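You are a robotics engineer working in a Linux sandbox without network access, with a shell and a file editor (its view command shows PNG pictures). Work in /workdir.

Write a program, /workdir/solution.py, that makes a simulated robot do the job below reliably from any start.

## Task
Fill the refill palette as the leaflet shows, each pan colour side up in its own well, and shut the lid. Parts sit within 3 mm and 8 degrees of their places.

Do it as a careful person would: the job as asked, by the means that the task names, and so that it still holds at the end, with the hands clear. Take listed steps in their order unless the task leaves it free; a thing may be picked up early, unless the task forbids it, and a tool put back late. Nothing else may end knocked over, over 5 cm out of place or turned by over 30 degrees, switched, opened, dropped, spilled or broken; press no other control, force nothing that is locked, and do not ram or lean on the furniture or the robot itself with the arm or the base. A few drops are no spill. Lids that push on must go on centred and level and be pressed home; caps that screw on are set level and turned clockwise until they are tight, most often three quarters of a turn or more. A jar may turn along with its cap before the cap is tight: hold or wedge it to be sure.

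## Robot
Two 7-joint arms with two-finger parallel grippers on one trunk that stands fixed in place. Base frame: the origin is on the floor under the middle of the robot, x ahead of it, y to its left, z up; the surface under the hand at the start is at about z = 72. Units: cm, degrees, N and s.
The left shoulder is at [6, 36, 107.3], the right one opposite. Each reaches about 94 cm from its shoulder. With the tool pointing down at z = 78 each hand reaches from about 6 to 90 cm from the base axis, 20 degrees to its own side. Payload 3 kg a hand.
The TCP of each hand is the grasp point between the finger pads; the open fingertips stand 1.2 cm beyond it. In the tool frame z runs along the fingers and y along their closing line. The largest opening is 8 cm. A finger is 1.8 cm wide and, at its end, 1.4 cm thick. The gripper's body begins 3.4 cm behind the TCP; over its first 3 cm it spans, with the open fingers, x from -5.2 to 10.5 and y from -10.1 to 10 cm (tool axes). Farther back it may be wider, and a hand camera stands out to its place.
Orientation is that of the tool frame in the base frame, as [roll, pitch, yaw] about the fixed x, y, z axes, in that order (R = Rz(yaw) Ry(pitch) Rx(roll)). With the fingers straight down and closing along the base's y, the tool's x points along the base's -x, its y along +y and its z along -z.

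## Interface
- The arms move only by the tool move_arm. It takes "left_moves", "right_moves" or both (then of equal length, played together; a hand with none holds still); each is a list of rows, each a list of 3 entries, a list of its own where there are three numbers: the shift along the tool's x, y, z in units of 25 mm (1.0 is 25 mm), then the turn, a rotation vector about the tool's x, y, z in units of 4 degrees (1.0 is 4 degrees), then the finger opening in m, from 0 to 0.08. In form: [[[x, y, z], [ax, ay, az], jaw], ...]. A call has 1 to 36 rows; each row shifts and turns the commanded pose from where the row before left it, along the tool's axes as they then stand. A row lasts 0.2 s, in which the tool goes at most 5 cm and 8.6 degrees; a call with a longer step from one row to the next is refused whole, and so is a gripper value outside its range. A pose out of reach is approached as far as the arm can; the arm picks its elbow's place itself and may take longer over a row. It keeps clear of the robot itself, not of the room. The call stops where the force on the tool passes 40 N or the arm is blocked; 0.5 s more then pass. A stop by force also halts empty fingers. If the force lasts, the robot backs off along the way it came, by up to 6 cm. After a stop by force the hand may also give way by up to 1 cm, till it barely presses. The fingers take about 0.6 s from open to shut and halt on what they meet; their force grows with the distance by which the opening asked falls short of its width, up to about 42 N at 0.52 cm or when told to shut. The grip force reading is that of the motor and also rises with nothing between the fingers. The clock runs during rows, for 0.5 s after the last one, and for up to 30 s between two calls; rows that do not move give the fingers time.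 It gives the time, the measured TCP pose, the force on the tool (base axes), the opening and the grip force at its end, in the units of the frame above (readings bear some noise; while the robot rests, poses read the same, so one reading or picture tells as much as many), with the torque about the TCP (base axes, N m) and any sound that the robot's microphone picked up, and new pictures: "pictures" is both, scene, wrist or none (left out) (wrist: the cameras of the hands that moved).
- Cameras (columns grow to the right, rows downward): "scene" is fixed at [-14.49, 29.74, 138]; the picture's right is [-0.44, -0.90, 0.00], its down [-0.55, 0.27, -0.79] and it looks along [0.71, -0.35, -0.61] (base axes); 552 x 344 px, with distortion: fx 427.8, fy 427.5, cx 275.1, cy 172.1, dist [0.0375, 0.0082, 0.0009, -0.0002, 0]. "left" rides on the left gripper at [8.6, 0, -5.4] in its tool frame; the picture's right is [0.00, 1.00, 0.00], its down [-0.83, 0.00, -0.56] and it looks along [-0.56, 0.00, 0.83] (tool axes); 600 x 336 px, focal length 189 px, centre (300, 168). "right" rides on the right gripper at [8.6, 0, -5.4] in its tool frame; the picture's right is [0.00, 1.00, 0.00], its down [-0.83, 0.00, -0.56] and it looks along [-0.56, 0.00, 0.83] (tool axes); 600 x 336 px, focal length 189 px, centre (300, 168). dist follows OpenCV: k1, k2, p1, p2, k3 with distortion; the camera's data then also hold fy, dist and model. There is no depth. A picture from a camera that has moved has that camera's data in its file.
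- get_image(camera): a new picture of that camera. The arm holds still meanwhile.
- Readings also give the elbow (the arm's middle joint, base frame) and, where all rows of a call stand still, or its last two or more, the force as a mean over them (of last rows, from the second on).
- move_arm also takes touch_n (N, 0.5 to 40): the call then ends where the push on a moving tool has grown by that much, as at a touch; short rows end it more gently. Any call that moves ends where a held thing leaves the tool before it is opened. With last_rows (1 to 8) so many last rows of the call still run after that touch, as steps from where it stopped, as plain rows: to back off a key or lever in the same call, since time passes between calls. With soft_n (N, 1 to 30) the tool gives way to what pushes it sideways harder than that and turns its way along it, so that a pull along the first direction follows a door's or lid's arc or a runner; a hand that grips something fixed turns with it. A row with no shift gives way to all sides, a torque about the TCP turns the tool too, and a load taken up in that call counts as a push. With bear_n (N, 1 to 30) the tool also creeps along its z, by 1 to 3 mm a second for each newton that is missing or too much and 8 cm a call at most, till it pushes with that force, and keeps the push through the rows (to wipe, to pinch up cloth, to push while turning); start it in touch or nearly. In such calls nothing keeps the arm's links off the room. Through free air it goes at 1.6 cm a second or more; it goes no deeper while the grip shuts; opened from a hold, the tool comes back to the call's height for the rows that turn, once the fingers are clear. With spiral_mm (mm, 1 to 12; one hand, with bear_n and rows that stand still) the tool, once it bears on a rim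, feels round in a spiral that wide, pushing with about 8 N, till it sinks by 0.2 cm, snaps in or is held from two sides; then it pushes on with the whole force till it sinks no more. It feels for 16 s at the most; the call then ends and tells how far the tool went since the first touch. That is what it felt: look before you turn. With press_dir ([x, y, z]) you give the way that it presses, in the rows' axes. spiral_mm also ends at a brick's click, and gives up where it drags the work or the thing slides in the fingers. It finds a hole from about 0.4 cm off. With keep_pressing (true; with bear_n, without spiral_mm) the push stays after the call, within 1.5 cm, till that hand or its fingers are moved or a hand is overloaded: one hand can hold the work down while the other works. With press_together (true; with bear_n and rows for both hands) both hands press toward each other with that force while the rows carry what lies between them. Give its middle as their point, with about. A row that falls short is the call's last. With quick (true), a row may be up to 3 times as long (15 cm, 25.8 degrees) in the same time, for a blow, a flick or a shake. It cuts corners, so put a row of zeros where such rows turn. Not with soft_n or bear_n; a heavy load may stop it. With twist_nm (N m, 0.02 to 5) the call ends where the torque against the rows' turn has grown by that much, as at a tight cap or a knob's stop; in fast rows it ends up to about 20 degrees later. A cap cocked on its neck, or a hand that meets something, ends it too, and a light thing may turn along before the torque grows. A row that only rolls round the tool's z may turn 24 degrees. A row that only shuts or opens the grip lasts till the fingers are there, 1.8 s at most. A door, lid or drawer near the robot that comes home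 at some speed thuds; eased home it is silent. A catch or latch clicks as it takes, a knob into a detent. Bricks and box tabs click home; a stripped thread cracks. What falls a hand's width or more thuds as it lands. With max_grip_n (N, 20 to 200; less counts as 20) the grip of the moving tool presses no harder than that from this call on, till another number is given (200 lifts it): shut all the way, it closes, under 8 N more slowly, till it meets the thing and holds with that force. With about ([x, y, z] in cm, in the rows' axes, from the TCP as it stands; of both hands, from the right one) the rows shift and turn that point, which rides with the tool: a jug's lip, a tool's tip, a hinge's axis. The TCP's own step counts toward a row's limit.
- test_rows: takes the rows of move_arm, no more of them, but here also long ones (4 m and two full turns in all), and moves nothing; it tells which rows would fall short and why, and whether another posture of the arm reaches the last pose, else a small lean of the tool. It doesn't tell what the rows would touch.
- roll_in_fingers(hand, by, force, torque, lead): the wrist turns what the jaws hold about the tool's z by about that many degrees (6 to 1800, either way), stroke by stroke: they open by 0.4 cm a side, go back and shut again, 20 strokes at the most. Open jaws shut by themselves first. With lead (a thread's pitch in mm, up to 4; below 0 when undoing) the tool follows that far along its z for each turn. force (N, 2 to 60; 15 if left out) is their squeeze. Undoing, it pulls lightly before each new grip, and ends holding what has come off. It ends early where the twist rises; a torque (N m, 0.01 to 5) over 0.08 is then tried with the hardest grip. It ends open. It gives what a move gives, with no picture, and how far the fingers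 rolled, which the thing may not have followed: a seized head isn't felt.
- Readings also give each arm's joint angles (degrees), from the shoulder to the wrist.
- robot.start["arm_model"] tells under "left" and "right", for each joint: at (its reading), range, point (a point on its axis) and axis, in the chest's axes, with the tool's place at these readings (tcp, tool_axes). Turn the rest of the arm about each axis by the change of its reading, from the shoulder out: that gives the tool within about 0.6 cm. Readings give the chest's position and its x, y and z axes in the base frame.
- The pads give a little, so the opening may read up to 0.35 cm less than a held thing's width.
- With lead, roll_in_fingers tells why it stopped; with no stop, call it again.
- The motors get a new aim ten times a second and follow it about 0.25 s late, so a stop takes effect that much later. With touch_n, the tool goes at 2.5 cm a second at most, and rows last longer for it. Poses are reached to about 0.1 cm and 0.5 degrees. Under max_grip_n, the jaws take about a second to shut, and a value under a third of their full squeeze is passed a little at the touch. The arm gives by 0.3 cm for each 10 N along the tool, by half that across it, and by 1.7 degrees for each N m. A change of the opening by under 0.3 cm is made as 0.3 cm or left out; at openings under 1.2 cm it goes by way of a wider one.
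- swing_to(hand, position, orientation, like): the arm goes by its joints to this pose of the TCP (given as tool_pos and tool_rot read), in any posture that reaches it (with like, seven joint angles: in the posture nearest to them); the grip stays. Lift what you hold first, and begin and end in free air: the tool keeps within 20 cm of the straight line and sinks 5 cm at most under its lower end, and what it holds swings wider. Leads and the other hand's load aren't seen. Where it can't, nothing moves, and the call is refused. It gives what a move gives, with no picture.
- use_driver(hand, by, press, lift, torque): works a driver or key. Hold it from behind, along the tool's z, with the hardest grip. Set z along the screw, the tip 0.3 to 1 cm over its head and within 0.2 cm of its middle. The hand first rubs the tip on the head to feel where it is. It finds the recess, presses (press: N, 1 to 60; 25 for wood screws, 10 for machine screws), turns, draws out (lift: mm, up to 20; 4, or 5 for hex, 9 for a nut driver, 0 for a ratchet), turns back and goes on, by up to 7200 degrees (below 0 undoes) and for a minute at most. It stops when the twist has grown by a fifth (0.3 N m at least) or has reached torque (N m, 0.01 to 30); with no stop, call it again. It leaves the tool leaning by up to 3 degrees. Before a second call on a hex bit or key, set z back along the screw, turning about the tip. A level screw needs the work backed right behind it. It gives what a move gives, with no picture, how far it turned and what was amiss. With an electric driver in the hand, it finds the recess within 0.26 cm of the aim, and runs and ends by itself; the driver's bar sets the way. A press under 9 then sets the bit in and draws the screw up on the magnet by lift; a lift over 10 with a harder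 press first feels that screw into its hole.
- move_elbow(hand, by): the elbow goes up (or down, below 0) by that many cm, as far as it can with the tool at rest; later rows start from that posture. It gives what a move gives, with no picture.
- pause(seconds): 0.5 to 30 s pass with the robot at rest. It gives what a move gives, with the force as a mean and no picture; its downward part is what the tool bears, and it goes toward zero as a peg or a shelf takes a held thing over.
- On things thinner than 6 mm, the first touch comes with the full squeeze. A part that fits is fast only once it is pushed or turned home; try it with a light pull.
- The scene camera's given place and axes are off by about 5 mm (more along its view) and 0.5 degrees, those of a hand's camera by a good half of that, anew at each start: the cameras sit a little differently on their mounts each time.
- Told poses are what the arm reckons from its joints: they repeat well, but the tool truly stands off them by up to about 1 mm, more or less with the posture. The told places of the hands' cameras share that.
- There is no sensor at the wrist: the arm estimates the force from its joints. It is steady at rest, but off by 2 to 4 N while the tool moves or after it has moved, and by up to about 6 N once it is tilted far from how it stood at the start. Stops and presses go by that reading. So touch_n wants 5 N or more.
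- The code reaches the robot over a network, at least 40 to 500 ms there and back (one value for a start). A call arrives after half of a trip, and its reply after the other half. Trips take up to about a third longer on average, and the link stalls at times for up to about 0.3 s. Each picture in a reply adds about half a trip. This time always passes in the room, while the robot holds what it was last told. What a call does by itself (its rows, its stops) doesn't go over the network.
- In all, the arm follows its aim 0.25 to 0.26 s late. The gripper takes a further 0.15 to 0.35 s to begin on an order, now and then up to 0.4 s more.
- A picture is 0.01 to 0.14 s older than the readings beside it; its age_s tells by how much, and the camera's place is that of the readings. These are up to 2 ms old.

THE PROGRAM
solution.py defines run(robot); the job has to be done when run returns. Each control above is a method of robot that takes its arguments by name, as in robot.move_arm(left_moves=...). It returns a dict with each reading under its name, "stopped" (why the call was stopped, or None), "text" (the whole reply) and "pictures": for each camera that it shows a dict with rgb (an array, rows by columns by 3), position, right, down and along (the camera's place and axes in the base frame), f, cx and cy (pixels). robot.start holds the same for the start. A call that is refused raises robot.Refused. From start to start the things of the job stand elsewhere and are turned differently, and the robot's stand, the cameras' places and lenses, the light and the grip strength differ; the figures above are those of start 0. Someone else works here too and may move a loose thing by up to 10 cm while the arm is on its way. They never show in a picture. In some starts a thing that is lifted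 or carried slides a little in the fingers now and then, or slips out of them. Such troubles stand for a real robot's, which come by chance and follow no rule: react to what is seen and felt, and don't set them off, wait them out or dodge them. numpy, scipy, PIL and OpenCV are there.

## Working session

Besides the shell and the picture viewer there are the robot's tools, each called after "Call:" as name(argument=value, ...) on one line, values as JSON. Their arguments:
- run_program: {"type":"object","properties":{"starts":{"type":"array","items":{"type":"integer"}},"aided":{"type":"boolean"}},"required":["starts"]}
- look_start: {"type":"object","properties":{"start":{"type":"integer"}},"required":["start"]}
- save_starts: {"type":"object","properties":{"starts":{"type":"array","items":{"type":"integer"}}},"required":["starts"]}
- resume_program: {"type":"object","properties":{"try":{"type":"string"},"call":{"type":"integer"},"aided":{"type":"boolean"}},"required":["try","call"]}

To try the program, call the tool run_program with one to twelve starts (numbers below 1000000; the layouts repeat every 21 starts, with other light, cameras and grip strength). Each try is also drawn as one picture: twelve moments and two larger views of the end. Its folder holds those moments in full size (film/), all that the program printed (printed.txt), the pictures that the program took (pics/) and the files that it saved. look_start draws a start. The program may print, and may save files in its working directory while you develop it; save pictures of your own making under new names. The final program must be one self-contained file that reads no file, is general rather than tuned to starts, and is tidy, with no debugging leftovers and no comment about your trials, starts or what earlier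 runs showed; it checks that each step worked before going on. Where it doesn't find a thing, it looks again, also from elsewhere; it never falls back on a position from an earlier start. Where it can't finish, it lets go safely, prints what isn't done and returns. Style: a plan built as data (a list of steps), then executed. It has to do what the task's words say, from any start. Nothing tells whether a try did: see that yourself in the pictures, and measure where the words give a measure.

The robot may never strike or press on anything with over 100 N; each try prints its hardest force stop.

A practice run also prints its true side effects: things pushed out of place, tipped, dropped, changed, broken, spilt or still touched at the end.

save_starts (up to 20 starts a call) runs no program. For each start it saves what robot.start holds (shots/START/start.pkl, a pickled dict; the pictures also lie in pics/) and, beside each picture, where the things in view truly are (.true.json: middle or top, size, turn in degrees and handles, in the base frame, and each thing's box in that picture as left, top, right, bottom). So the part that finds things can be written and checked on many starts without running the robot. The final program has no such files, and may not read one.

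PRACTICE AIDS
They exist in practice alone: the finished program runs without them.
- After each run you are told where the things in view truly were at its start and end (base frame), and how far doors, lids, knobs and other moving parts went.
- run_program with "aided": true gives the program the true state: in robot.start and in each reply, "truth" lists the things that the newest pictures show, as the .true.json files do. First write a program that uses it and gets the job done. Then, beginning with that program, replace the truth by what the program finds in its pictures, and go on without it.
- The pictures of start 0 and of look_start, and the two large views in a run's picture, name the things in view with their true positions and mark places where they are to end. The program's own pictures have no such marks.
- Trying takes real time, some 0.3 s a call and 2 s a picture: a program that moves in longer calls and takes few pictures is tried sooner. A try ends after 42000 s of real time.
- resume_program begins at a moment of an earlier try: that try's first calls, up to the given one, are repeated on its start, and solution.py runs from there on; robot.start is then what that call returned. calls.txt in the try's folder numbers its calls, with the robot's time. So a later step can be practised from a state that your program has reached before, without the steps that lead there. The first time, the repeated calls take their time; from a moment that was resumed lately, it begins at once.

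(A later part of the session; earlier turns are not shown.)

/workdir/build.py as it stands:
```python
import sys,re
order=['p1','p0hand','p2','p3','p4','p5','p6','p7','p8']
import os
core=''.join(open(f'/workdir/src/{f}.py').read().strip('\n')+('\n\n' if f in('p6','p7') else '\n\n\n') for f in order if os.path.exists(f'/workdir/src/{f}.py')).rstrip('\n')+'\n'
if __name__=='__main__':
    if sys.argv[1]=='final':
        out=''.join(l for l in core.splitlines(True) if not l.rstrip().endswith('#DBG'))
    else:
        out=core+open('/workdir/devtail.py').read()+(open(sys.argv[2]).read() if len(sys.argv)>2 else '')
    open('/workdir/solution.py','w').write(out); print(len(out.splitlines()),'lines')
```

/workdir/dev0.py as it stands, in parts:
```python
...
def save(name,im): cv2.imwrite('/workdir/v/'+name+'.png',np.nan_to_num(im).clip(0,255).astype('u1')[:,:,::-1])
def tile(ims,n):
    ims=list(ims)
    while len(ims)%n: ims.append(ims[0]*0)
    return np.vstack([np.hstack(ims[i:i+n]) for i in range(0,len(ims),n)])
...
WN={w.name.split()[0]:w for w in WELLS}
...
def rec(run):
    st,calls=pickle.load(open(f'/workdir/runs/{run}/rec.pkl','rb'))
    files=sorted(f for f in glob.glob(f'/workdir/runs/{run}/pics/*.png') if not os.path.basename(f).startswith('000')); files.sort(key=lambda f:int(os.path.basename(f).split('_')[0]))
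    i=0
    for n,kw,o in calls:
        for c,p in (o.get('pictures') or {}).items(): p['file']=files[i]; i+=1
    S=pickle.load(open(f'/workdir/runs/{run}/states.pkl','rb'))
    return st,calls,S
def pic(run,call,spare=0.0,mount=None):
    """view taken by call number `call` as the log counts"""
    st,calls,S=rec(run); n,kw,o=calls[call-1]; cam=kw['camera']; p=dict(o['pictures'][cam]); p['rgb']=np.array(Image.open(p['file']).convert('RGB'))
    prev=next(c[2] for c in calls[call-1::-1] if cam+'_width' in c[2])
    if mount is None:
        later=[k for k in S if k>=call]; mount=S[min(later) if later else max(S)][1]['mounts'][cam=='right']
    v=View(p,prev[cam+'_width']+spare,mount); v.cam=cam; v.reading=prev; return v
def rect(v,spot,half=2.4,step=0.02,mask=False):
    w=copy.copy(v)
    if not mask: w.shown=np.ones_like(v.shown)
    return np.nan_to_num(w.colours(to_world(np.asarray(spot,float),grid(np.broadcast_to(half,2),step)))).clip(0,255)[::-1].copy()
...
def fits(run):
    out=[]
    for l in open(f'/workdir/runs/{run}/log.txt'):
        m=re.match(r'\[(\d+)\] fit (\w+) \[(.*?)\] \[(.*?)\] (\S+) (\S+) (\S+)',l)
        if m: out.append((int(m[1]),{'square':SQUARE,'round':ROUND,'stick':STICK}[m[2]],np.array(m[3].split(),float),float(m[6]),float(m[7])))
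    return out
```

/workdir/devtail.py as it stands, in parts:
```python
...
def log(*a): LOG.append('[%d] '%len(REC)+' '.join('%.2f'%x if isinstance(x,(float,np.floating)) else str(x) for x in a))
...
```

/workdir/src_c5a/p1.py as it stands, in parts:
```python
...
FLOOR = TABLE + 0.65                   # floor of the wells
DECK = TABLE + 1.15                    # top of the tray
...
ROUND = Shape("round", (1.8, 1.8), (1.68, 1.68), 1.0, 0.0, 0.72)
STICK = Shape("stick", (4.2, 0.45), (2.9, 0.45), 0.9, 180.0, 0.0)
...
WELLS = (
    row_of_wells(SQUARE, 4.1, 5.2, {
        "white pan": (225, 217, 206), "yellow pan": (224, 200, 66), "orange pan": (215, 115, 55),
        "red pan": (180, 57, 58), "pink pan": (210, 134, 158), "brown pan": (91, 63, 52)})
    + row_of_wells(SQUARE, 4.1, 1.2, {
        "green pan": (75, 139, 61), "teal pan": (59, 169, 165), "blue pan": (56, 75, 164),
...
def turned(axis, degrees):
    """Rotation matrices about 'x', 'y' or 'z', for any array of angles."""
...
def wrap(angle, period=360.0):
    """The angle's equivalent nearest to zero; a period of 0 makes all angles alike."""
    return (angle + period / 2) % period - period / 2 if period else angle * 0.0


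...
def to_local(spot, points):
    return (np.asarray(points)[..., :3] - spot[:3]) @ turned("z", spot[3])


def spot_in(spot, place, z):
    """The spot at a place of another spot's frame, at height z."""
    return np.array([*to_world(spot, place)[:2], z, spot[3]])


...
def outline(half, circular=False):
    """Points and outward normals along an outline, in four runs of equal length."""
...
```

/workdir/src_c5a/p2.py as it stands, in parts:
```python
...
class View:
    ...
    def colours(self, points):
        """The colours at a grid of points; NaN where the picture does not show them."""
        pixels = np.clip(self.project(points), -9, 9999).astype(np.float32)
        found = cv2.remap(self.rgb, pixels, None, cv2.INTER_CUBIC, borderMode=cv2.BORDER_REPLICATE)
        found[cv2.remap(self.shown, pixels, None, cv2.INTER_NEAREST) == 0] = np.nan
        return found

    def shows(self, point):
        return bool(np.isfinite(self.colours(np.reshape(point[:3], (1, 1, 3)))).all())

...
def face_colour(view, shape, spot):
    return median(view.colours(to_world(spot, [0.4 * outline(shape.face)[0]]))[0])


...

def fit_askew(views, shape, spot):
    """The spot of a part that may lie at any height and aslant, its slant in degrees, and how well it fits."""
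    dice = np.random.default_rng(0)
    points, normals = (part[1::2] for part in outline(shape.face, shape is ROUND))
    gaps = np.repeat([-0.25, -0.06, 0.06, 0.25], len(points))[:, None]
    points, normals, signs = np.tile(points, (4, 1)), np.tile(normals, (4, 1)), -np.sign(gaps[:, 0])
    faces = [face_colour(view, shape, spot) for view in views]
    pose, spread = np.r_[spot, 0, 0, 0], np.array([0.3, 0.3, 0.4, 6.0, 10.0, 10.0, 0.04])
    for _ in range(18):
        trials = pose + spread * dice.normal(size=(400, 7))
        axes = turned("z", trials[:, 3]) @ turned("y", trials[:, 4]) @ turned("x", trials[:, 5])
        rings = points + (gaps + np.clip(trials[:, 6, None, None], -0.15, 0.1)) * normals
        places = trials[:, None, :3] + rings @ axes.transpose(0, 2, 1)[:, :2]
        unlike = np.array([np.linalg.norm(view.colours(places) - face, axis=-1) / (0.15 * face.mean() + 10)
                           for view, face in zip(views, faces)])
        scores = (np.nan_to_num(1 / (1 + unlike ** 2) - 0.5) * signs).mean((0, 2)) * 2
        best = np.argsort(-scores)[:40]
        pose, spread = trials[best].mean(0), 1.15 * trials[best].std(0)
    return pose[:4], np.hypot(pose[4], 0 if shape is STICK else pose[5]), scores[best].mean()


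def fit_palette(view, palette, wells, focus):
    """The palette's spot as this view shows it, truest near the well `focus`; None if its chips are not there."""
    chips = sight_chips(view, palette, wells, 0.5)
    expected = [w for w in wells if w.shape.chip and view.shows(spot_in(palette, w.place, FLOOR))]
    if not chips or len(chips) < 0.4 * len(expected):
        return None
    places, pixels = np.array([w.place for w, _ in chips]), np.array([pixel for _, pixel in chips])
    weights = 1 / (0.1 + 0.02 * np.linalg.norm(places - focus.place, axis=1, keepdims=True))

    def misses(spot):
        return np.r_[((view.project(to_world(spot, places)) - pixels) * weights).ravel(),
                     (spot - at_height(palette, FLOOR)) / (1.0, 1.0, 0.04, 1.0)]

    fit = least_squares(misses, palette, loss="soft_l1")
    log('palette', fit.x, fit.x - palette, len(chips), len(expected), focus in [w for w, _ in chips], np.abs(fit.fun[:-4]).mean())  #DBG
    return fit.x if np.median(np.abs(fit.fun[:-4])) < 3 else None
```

```bash
cd /workdir; W=170 ./lg 013_start0 358 372 'fit|jaws|held|SEAT|down|palette'; echo; for r in 013_start0 013_start18; do ./lg $r 0 999 'down|sits|held now' | sed -E 's/held now \[[^]]*\]/now/; s/down \[[-0-9.]+ [-0-9.]+ ([-0-9.]+)[^]]*\]/down \1/' | awk '{$1=""; printf "%s", $0; if ($0 ~ /sits/) printf "\n"}' | cut -c1-170; done; python - <<'E'
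from dev0 import *
run='013_start0'; st,calls,S=rec(run)
im=[i+1 for i,c in enumerate(calls) if c[0]=='get_image']
print([i for i in im if 358<i<392 or 465<i<495])
a=[i for i in im if 360<i<372]
ims=[pic(run,i).rgb for i in a[-2:]+[469]+[i for i in im if 490<i<500][:1]]
save('a',tile(ims,2))
E
```

```text
[362] jaws 0.00 0.91 25.20 None [26.35 8.72 73.78 281.3 0.]
[362] held [0.04 0.05 0.88 -179.68] [0.04 0.05 0.1 -0.32 0.] None
[365] fit stick [60.84 -9.05 77.08 286.69] [0.14 0.02] 0.29 [1. 0.83 1. 0.67] -0.01
[365] held now [0.18 -0.02 0.88 0.29] [0.14 -0.02 0. 0.29]
[365] palette [53.32 -5.17 72.65 106.42] [0.02 -0.07 -0. -0.] 1 2 False 0.00
[367] down [-0.01 0. 0.25 -0.03 -0.3] (0, 0)

 now [-0.21 -0.04 0.03 0.25] down 0. (0, 0) sits white pan (([-0.01, -0.04, 0.]), -0.042316691008821294)
 now [-0.04 -0.01 0.01 -0.46] down -0.03 (0, 0) sits yellow pan (([0.01, -0.02, 0.]), 0.0717190005697006)
 now [0.15 0.03 -0.02 -0.] down -0. (0, 0) sits orange pan (([-0.02, -0.02, 0.]), 0.48541604754092305)
 now [0.06 0. -0.01 0.52] down 0.31 (0, 0) down 0.01 (0.13, 0) sits red pan (([0.02, -0.06, 0.]), 1.7825835452605503)
 now [-0.1 -0.01 0.01 0.56] down -0.05 (0, 0) sits pink pan (([0.03, -0. , 0.]), -0.09258161906356577)
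 now [0.08 -0. -0.01 2.23] down 0. (0, 0) sits brown pan (([0.03, -0.02, 0.]), 0.019687258831055487)
 now [-0.02 0.05 -0. 0.6] down 0.01 (0, 0) sits green pan (([0.09, -0.05, 0.]), 0.006161004398535397)
 now [0.05 0.03 0. -0.42] down 0.04 (0, 0) sits teal pan (([0. , -0.03, 0.]), 0.09991195368841943)
 now [0.02 0.06 0. -0.32] down -0.02 (0, 0) sits blue pan (([0.06, -0.01, 0.]), -0.41638085213595843)
 now [0.03 0.03 0. 0.1] down 0.01 (0, 0) sits purple pan (([-0.02, -0.07, 0.]), 1.4450830710984661)
 now [-0.07 -0.02 0. 0.45] down -0.02 (0, 0) sits grey pan False
 down 0.33 (0, 0) down 0.38 (0.13, 0) down 0.34 (-0.13, 0) down -0.01 (0, 0.13) sits black pan (([0.04, -0.04, 0.]), -0.04053677802859568)
 now [0.14 -0.02 0. 0.29] down 0.25 (0, 0) down 0.61 (0.13, 0) down 0.27 (-0.13, 0) down 0.66 (0, 0.13) now [-0.12 -0.01 0. 1.07] down 0.36 (0, 0) down -0.03 (0.13, 0) si
 now [0.1 -0.01 -0. 0.] down 0.03 (0, 0) sits highlighter (([-0.06, -0.04, 0.]), 0.0)
 now [-0.14 -0.02 0. 0.] down 0.01 (0, 0) sits rose blush (([-0.05, 0.05, 0.]), 0.0)
 now [0.12 -0.03 0. 0.] down -0.01 (0, 0) sits peach blush (([-0.03, -0.01, 0.]), 0.0)
 now [-0.05 0.02 -0.01 0.] now [0.01 0.01 -0. 0.] down 0.02 (0, 0) sits bronzer (([-0.07, -0. , 0.]), 0.0)
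 sits white pan False
 sits white pan (([0.2 , -0.18, 0.]), -0.07359531085698734)
 sits yellow pan (([0.04, -0. , 0.]), 0.003126765648303831)
 sits orange pan (([0.03, 0.02, 0.]), -0.04669625467261085)
 sits red pan (([-0.02, -0. , 0.]), -0.01048022218559197)
 sits pink pan (([0. , 0.1, 0.]), 0.13651734840009055)
 sits brown pan (([-0.04, 0.03, 0.]), 0.4517615377420299)
 sits green pan (([0.06, -0.05, 0.]), 0.05364459368063024)
 sits teal pan (([0.03, 0.01, 0.]), 0.36326612647768286)
 sits blue pan (([-0.04, -0.04, 0.]), -0.3216789955973951)
 sits purple pan (([-0.07, 0.05, 0.]), -0.2020258353551867)
 sits grey pan (([-0.09, 0.07, 0.]), -0.20873480005431588)
 sits black pan (([-0.02, 0.01, 0.]), 0.054414828067351095)
 sits first applicator (([0.27, 0.58, 0.]), -1.0362645271275994)
 sits first applicator False
 sits first applicator (([0.22, -0.15, 0.]), 0.9245201203330424)
 sits second applicator (([-0.15, 0.53, 0.]), -0.05793798313003151)
 sits second applicator (([-0.08, 0.38, 0.]), 0.10529314834656134)
 sits highlighter (([-0.03, -0.02, 0.]), 0.0)
 sits rose blush (([-0.04, 0.05, 0.]), 0.0)
 sits peach blush (([-0.06, 0.09, 0.]), 0.0)
 sits bronzer (([-0.08, 0.01, 0.]), 0.0)
 now [-0.03 0.03 0. -1.06] down -0.02 (0, 0) sits white pan (([0.05, 0.01, 0.]), -0.46088815665981997)
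 now [-0.05 0.02 0.01 -0.1] down -0.02 (0, 0) sits yellow pan (([-0.02, -0.06, 0.]), 1.8064428701148643)
 now [0.19 0.04 -0.03 0.48] down 0.67 (0, 0) down 0.66 (0.13, 0) down 0.57 (-0.13, 0) down 0.53 (0, 0.13) down 0.53 (0, -0.13) down 0.12 (0.26, 0) sits orange pan (([-0.0
 now [-0.1 -0.01 0.01 -0.08] down -0.03 (0, 0) sits red pan (([0.03, -0.04, 0.]), -0.049666457721997403)
 now [-0.06 0.02 0.01 -0.31] down -0.02 (0, 0) sits pink pan (([0.04, -0.03, 0.]), -0.21790379850122576)
 now [-0.1 0.02 0.01 -0.25] down 0.02 (0, 0) sits brown pan (([0.04, -0.05, 0.]), -0.08120361739085524)
 now [-0.04 -0.02 0. -0.3] down 0.02 (0, 0) sits green pan (([-0.02, 0.01, 0.]), 0.16948896328966612)
 now [0.1 0.02 0. 0.16] down -0.03 (0, 0) sits teal pan (([0.02, -0.02, 0.]), 0.11649912972245602)
 now [0. 0. 0. -0.21] down -0.01 (0, 0) sits blue pan (([0. , 0.01, 0.]), -0.042280584881439154)
 now [0.04 -0.01 -0. -0.01] down 0.38 (0, 0) down 0.06 (0.13, 0) sits purple pan (([-0.04, -0.03, 0.]), -0.0935401498714441)
 now [0.1 0.01 0. -0.31] down 0. (0, 0) sits grey pan (([0.03, 0.01, 0.]), 0.25522307962998525)
 now [0.08 -0.02 0. -0.48] down 0. (0, 0) sits black pan (([0.04, -0.02, 0.]), -0.08202538433855011)
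 now [0. -0.02 0. -0.22] down 0.17 (0, 0) sits first applicator (([-0.06, -0.12, 0.]), -0.051506391281407105)
 now [-0.05 0.02 -0. 0.35] down 0.36 (0, 0) down 0.04 (0.13, 0) sits second applicator (([-0.12, -0.1 , 0.]), -0.4766056883312615)
 now [0. 0.02 -0. 0.] down 0.16 (0, 0) sits highlighter (([-0.01, 0.03, 0.]), 0.0)
 now [0.07 0.02 0. 0.] down -0.01 (0, 0) sits rose blush (([-0.03, -0.02, 0.]), 0.0)
 now [-0. 0.05 0. 0.] down 0.02 (0, 0) sits peach blush (([0.06, 0.01, 0.]), 0.0)
 now [-0.08 -0.02 0. -0.] down 0.18 (0, 0) sits bronzer (([-0.04, 0.26, 0.]), 0.0)
 sits white pan (([0.02, 0.03, 0.]), 1.8230276081767443)
 sits yellow pan (([0.02, -0.04, 0.]), 0.6327877927774637)
 sits orange pan (([0.01, 0. , 0.]), -0.5752465481954232)
 sits red pan (([-0.01, 0.01, 0.]), -0.03920178897652704)
 sits pink pan (([-0.03, -0.06, 0.]), 0.3284152567799197)
 sits brown pan (([0.02, -0.01, 0.]), -0.29732362056753914)
 sits green pan (([-0. , -0.01, 0.]), 0.3059099462992094)
 sits teal pan (([0.03, -0.01, 0.]), 0.41505498679495645)
 sits blue pan (([-0.05, 0.03, 0.]), 0.07729032526282253)
 sits purple pan (([-0.04, -0.04, 0.]), -0.422267075466749)
 sits grey pan (([-0.05, 0.01, 0.]), 1.353502500449565)
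 sits black pan (([0.05, 0.03, 0.]), -0.08303627204142572)
 sits first applicator (([0.13, -0.17, 0.]), -0.008559313003246416)
 sits second applicator (([-0.03, -0.13, 0.]), -0.3515796045240904)
 sits highlighter (([-0. , -0.06, 0.]), 0.0)
 sits rose blush (([0.02, -0.15, 0.]), 0.0)
 sits peach blush (([0.03, -0.07, 0.]), 0.0)
 sits bronzer (([0.18, 0.17, 0.]), 0.0)
[365, 384, 387, 389, 391, 469, 476, 482, 491]
```

View /workdir/v/a.png

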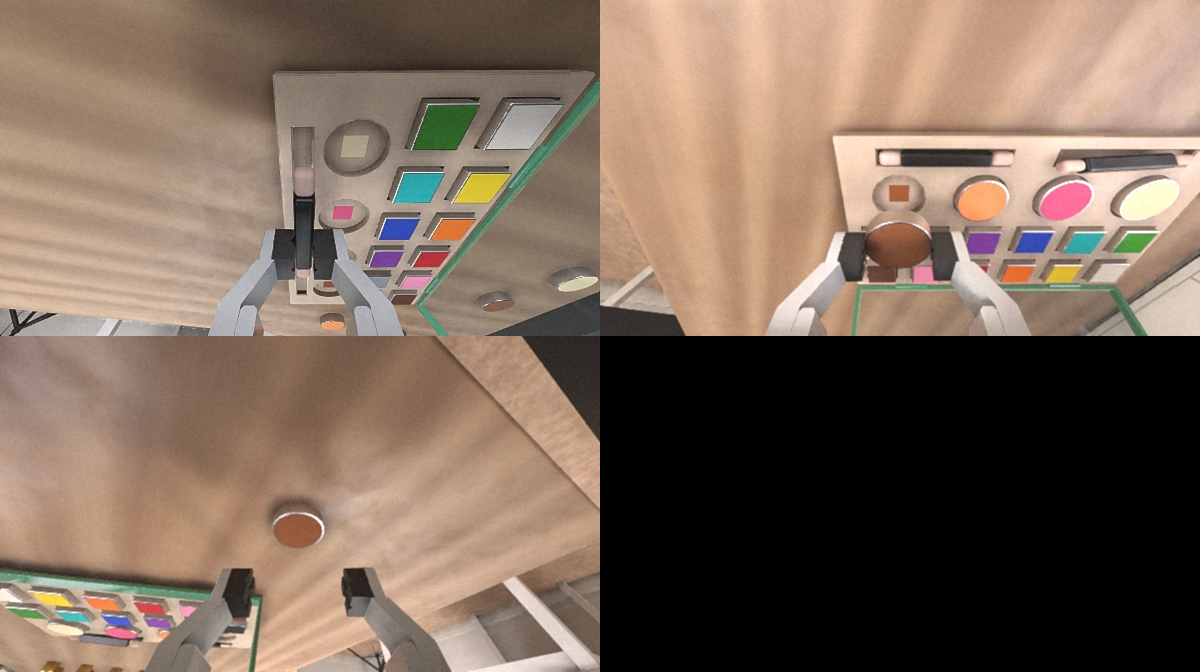

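```bash
cd /workdir && python - <<'E'
from dev0 import *
run='013_start0'; st,calls,S=rec(run)
im=[i+1 for i,c in enumerate(calls) if c[0]=='get_image']
print([i for i in im if i>495])
pal=S[max(S)][1]['palette']
ims=[]
for i in [384,387,389,469]+[i for i in im if i>500][:3]+im[-2:]:
    v=pic(run,i); r=rect(v,spot_in(pal,(0,-6.2),DECK),(12.8,1.6),0.022); cv2.putText(r,str(i),(5,20),0,0.6,(255,0,0),2); ims.append(r)
save('a',np.vstack(ims))
E
```

```text
[497, 503, 505, 507, 509, 521, 523, 534, 536, 546, 548, 558, 560]
```

View /workdir/v/a.png

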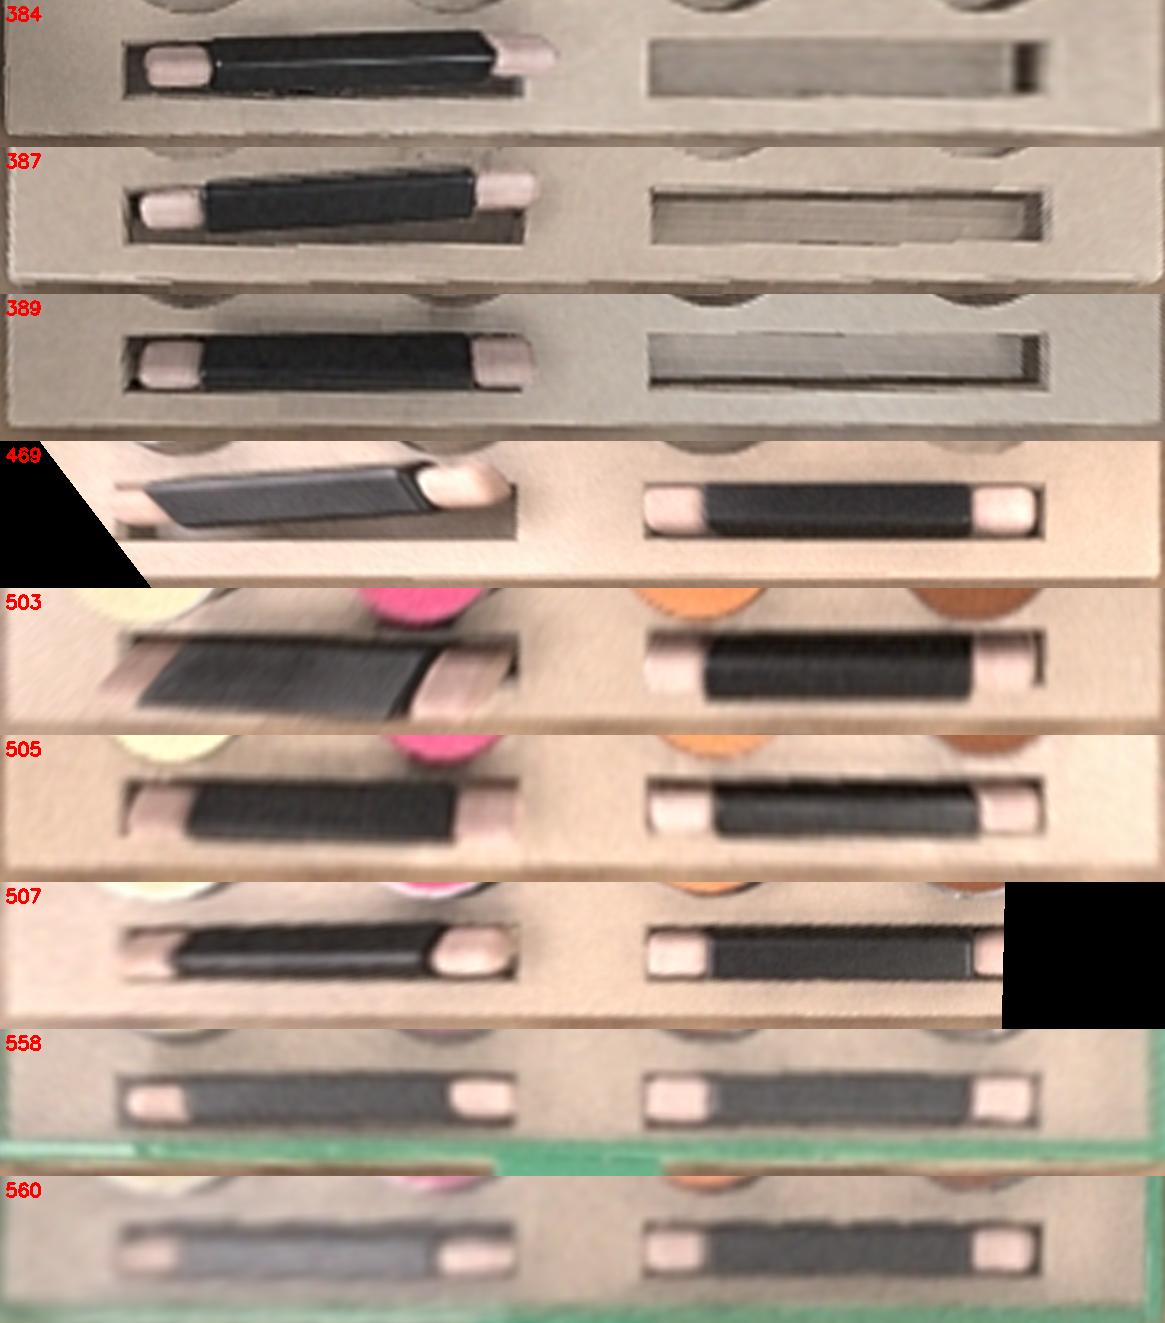

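```bash
cd /workdir && python - <<'E'
import re
p=open('src/p2.py').read()
a=p.index('def fit_askew'); b=p.index('def fit_palette')
new='''def fit_askew(views, shape, spot):
    """The spot of a part that may lie at any height and aslant, the height of its highest edge, and the fit."""
    dice = np.random.default_rng(0)
    points, normals = (part[1::2] for part in outline(shape.face, shape is ROUND))
    gaps = np.repeat([-0.25, -0.06, 0.06, 0.25], len(points))[:, None]
    points, normals = np.tile(points, (4, 1)), np.tile(normals, (4, 1))
    weights = np.tile(-np.sign(gaps[:, 0]), (len(views), 1))
    if shape is STICK:   # a flank that faces the camera is as dark as the top
        weights *= [(to_local(spot, view.position)[1] - points[:, 1]) * normals[:, 1] < 0.5 for view in views]
    faces = [face_colour(view, shape, spot) for view in views]
    slant = 4.0 if shape is STICK else 10.0
    pose, spread = np.r_[spot, 0, 0, 0], np.array([0.3, 0.3, 0.4, 6.0, slant, 10.0 * (shape is not STICK), 0.04])
    for _ in range(18):
        trials = pose + spread * dice.normal(size=(400, 7))
        axes = turned("z", trials[:, 3]) @ turned("y", trials[:, 4]) @ turned("x", trials[:, 5])
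        rings = points + (gaps + np.clip(trials[:, 6, None, None], -0.15, 0.1)) * normals
        places = trials[:, None, :3] + rings @ axes.transpose(0, 2, 1)[:, :2]
        unlike = np.array([np.linalg.norm(view.colours(places) - face, axis=-1) / (0.15 * face.mean() + 10)
                           for view, face in zip(views, faces)])
        scores = np.einsum("vtp,vp->t", np.nan_to_num(2 / (1 + unlike ** 2) - 1), weights) / np.abs(weights).sum()
        best = np.argsort(-scores)[:40]
        pose, spread = trials[best].mean(0), 1.15 * trials[best].std(0)
    return pose[:4], pose[2] + shape.half[0] * np.sin(np.radians(np.hypot(*pose[4:6]))), scores[best].mean()


'''
open('src/p2.py','w').write(p[:a]+new+p[b:])
E
cat > t10.py <<'E'
from dev0 import *
def show(run,cs,wells):
    st,calls,S=rec(run); pal=S[min(k for k in S if k>=cs[-1])][1]['palette']; vs=[pic(run,c) for c in cs]
    print(run,cs,[to_local(pal,v.position).round(0).tolist() for v in vs])
    for w in wells:
        top=spot_in(pal,w.place,FLOOR+w.shape.height); t=time.time()
        s,hi,f=fit_askew(vs,w.shape,top)
        print('  %-8s'%w.name[:8],to_local(top,s),'yaw %.1f hi %.2f fit %.2f'%(wrap(s[3]-top[3],w.shape.period),hi-top[2],f),sum(v.shows(top) for v in vs))
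def inspect_calls(run):
    st,calls,S=rec(run); k=next(k for k in S if S[k][0].startswith('see every'))
    return [i+1 for i,c in enumerate(calls) if c[0]=='get_image' and i>=k][:3]
if __name__=='__main__':
    show('013_start0',[384,387,389],[WN['first']])
    for r in ('013_start0','013_start18'): show(r,inspect_calls(r),WELLS)
E
python t10.py
```

```text
013_start0 [384, 387, 389] [[-13.0, -6.0, 15.0], [-6.0, -13.0, 15.0], [-6.0, 1.0, 15.0]]
  first ap [0.3  0.14 0.07] yaw 1.3 hi 0.23 fit 0.58 3
013_start0 [505, 507, 509] [[0.0, 7.0, 15.0], [8.0, -0.0, 15.0], [-0.0, -7.0, 15.0]]
  white pa [ 0.03 -0.   -0.03] yaw -0.8 hi 0.15 fit 0.59 3
  yellow p [0.04 0.05 0.  ] yaw -0.1 hi 0.09 fit 0.63 3
  orange p [ 0.02  0.02 -0.01] yaw -0.4 hi 0.12 fit 0.69 3
  red pan  [ 0.01  0.   -0.04] yaw -0.9 hi 0.04 fit 0.73 3
  pink pan [ 0.01  0.06 -0.05] yaw -0.3 hi -0.03 fit 0.72 3
  brown pa [-0.02  0.04  0.01] yaw -1.6 hi 0.03 fit 0.54 2
  green pa [ 0.02 -0.05  0.02] yaw -1.5 hi 0.09 fit 0.65 3
  teal pan [0.01 0.02 0.  ] yaw -0.8 hi 0.07 fit 0.65 3
  blue pan [-0.03 -0.04 -0.02] yaw -2.0 hi 0.04 fit 0.69 3
  purple p [-0.04  0.05 -0.05] yaw -0.8 hi 0.01 fit 0.70 3
  grey pan [-0.07  0.05 -0.05] yaw 0.0 hi -0.00 fit 0.67 3
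  black pa [-0.01  0.03  0.  ] yaw -0.3 hi 0.02 fit 0.55 2
  first ap [0.26 0.35 0.21] yaw 1.8 hi 0.40 fit 0.45 3
  second a [-0.07  0.02 -0.26] yaw 1.1 hi -0.10 fit 0.55 3
  highligh [-0.02 -0.    0.04] yaw 0.0 hi 0.07 fit 0.58 3
  rose blu [-0.04  0.04 -0.01] yaw 0.0 hi 0.02 fit 0.72 3
  peach bl [-0.02  0.07 -0.01] yaw 0.0 hi 0.02 fit 0.71 3
  bronzer  [-0.08  0.01  0.01] yaw 0.0 hi 0.08 fit 0.67 3
013_start18 [452, 455, 457] [[0.0, -7.0, 15.0], [7.0, 0.0, 15.0], [3.0, 6.0, 15.0]]
  white pa [-0.01 -0.05 -0.  ] yaw 0.7 hi 0.03 fit 0.60 3
  yellow p [-0.02  0.02 -0.04] yaw -0.0 hi 0.05 fit 0.65 3
  orange p [-0.01  0.01 -0.02] yaw 0.0 hi 0.09 fit 0.66 3
  red pan  [-0.01  0.01 -0.02] yaw 0.4 hi 0.18 fit 0.69 3
  pink pan [-0.05  0.01  0.03] yaw -0.4 hi 0.10 fit 0.69 3
  brown pa [-0.03 -0.04  0.05] yaw -1.0 hi 0.07 fit 0.35 1
  green pa [-0.02 -0.01 -0.01] yaw -0.5 hi 0.02 fit 0.66 3
  teal pan [ 0.01  0.01 -0.01] yaw -0.4 hi 0.05 fit 0.64 3
  blue pan [-0.05  0.04 -0.03] yaw -2.1 hi 0.05 fit 0.69 3
  purple p [-0.06 -0.02 -0.01] yaw -0.5 hi 0.02 fit 0.68 3
  grey pan [-0.06  0.04 -0.02] yaw 0.1 hi 0.03 fit 0.64 3
  black pa [ 0.04 -0.    0.02] yaw 0.1 hi 0.03 fit 0.55 2
  first ap [-0.02 -0.04 -0.14] yaw -0.3 hi -0.07 fit 0.64 3
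  second a [ 0.04 -0.02 -0.12] yaw -0.2 hi -0.11 fit 0.66 3
  highligh [-0.04 -0.07 -0.04] yaw 0.0 hi -0.02 fit 0.75 3
  rose blu [-0.05 -0.07 -0.04] yaw -0.0 hi 0.00 fit 0.71 3
  peach bl [ 0.03 -0.05 -0.02] yaw -0.0 hi -0.01 fit 0.76 3
  bronzer  [-0.04  0.03  0.15] yaw 0.0 hi 0.38 fit 0.64 3
```

```bash
cd /workdir && python - <<'E'
from dev0 import *
ims=[]
for run in ('013_start0','013_start18'):
    for c,sh,spot,a,b in [f for f in [(int(m[1]),STICK,np.array(m[2].split(),float),0,0) for m in (re.match(r'\[(\d+)\] fit stick \[(.*?)\]',l) for l in open(f'runs/{run}/log.txt')) if m] if f[0]<(420 if run[-1]=='0' else 380)]:
        v=pic(run,c,1.2); loc=to_local(spot,v.position)
        if abs(spot[2]-73.55)<0.1: continue
        if loc[0]<0: spot[3]+=180
        r=rect(v,spot-[0,0,0.45,0],(5.2,0.8),0.01)
        for x in (-4.2,4.2): cv2.line(r,(int(520+x*100),0),(int(520+x*100),160),(0,255,0),1)
        cv2.putText(r,'%d %s'%(c,to_local(spot,v.position).round(1)),(5,15),0,0.5,(255,255,0),1); ims.append(r)
save('a',np.vstack(ims[:8]))
E
```

```text
(no output)
```

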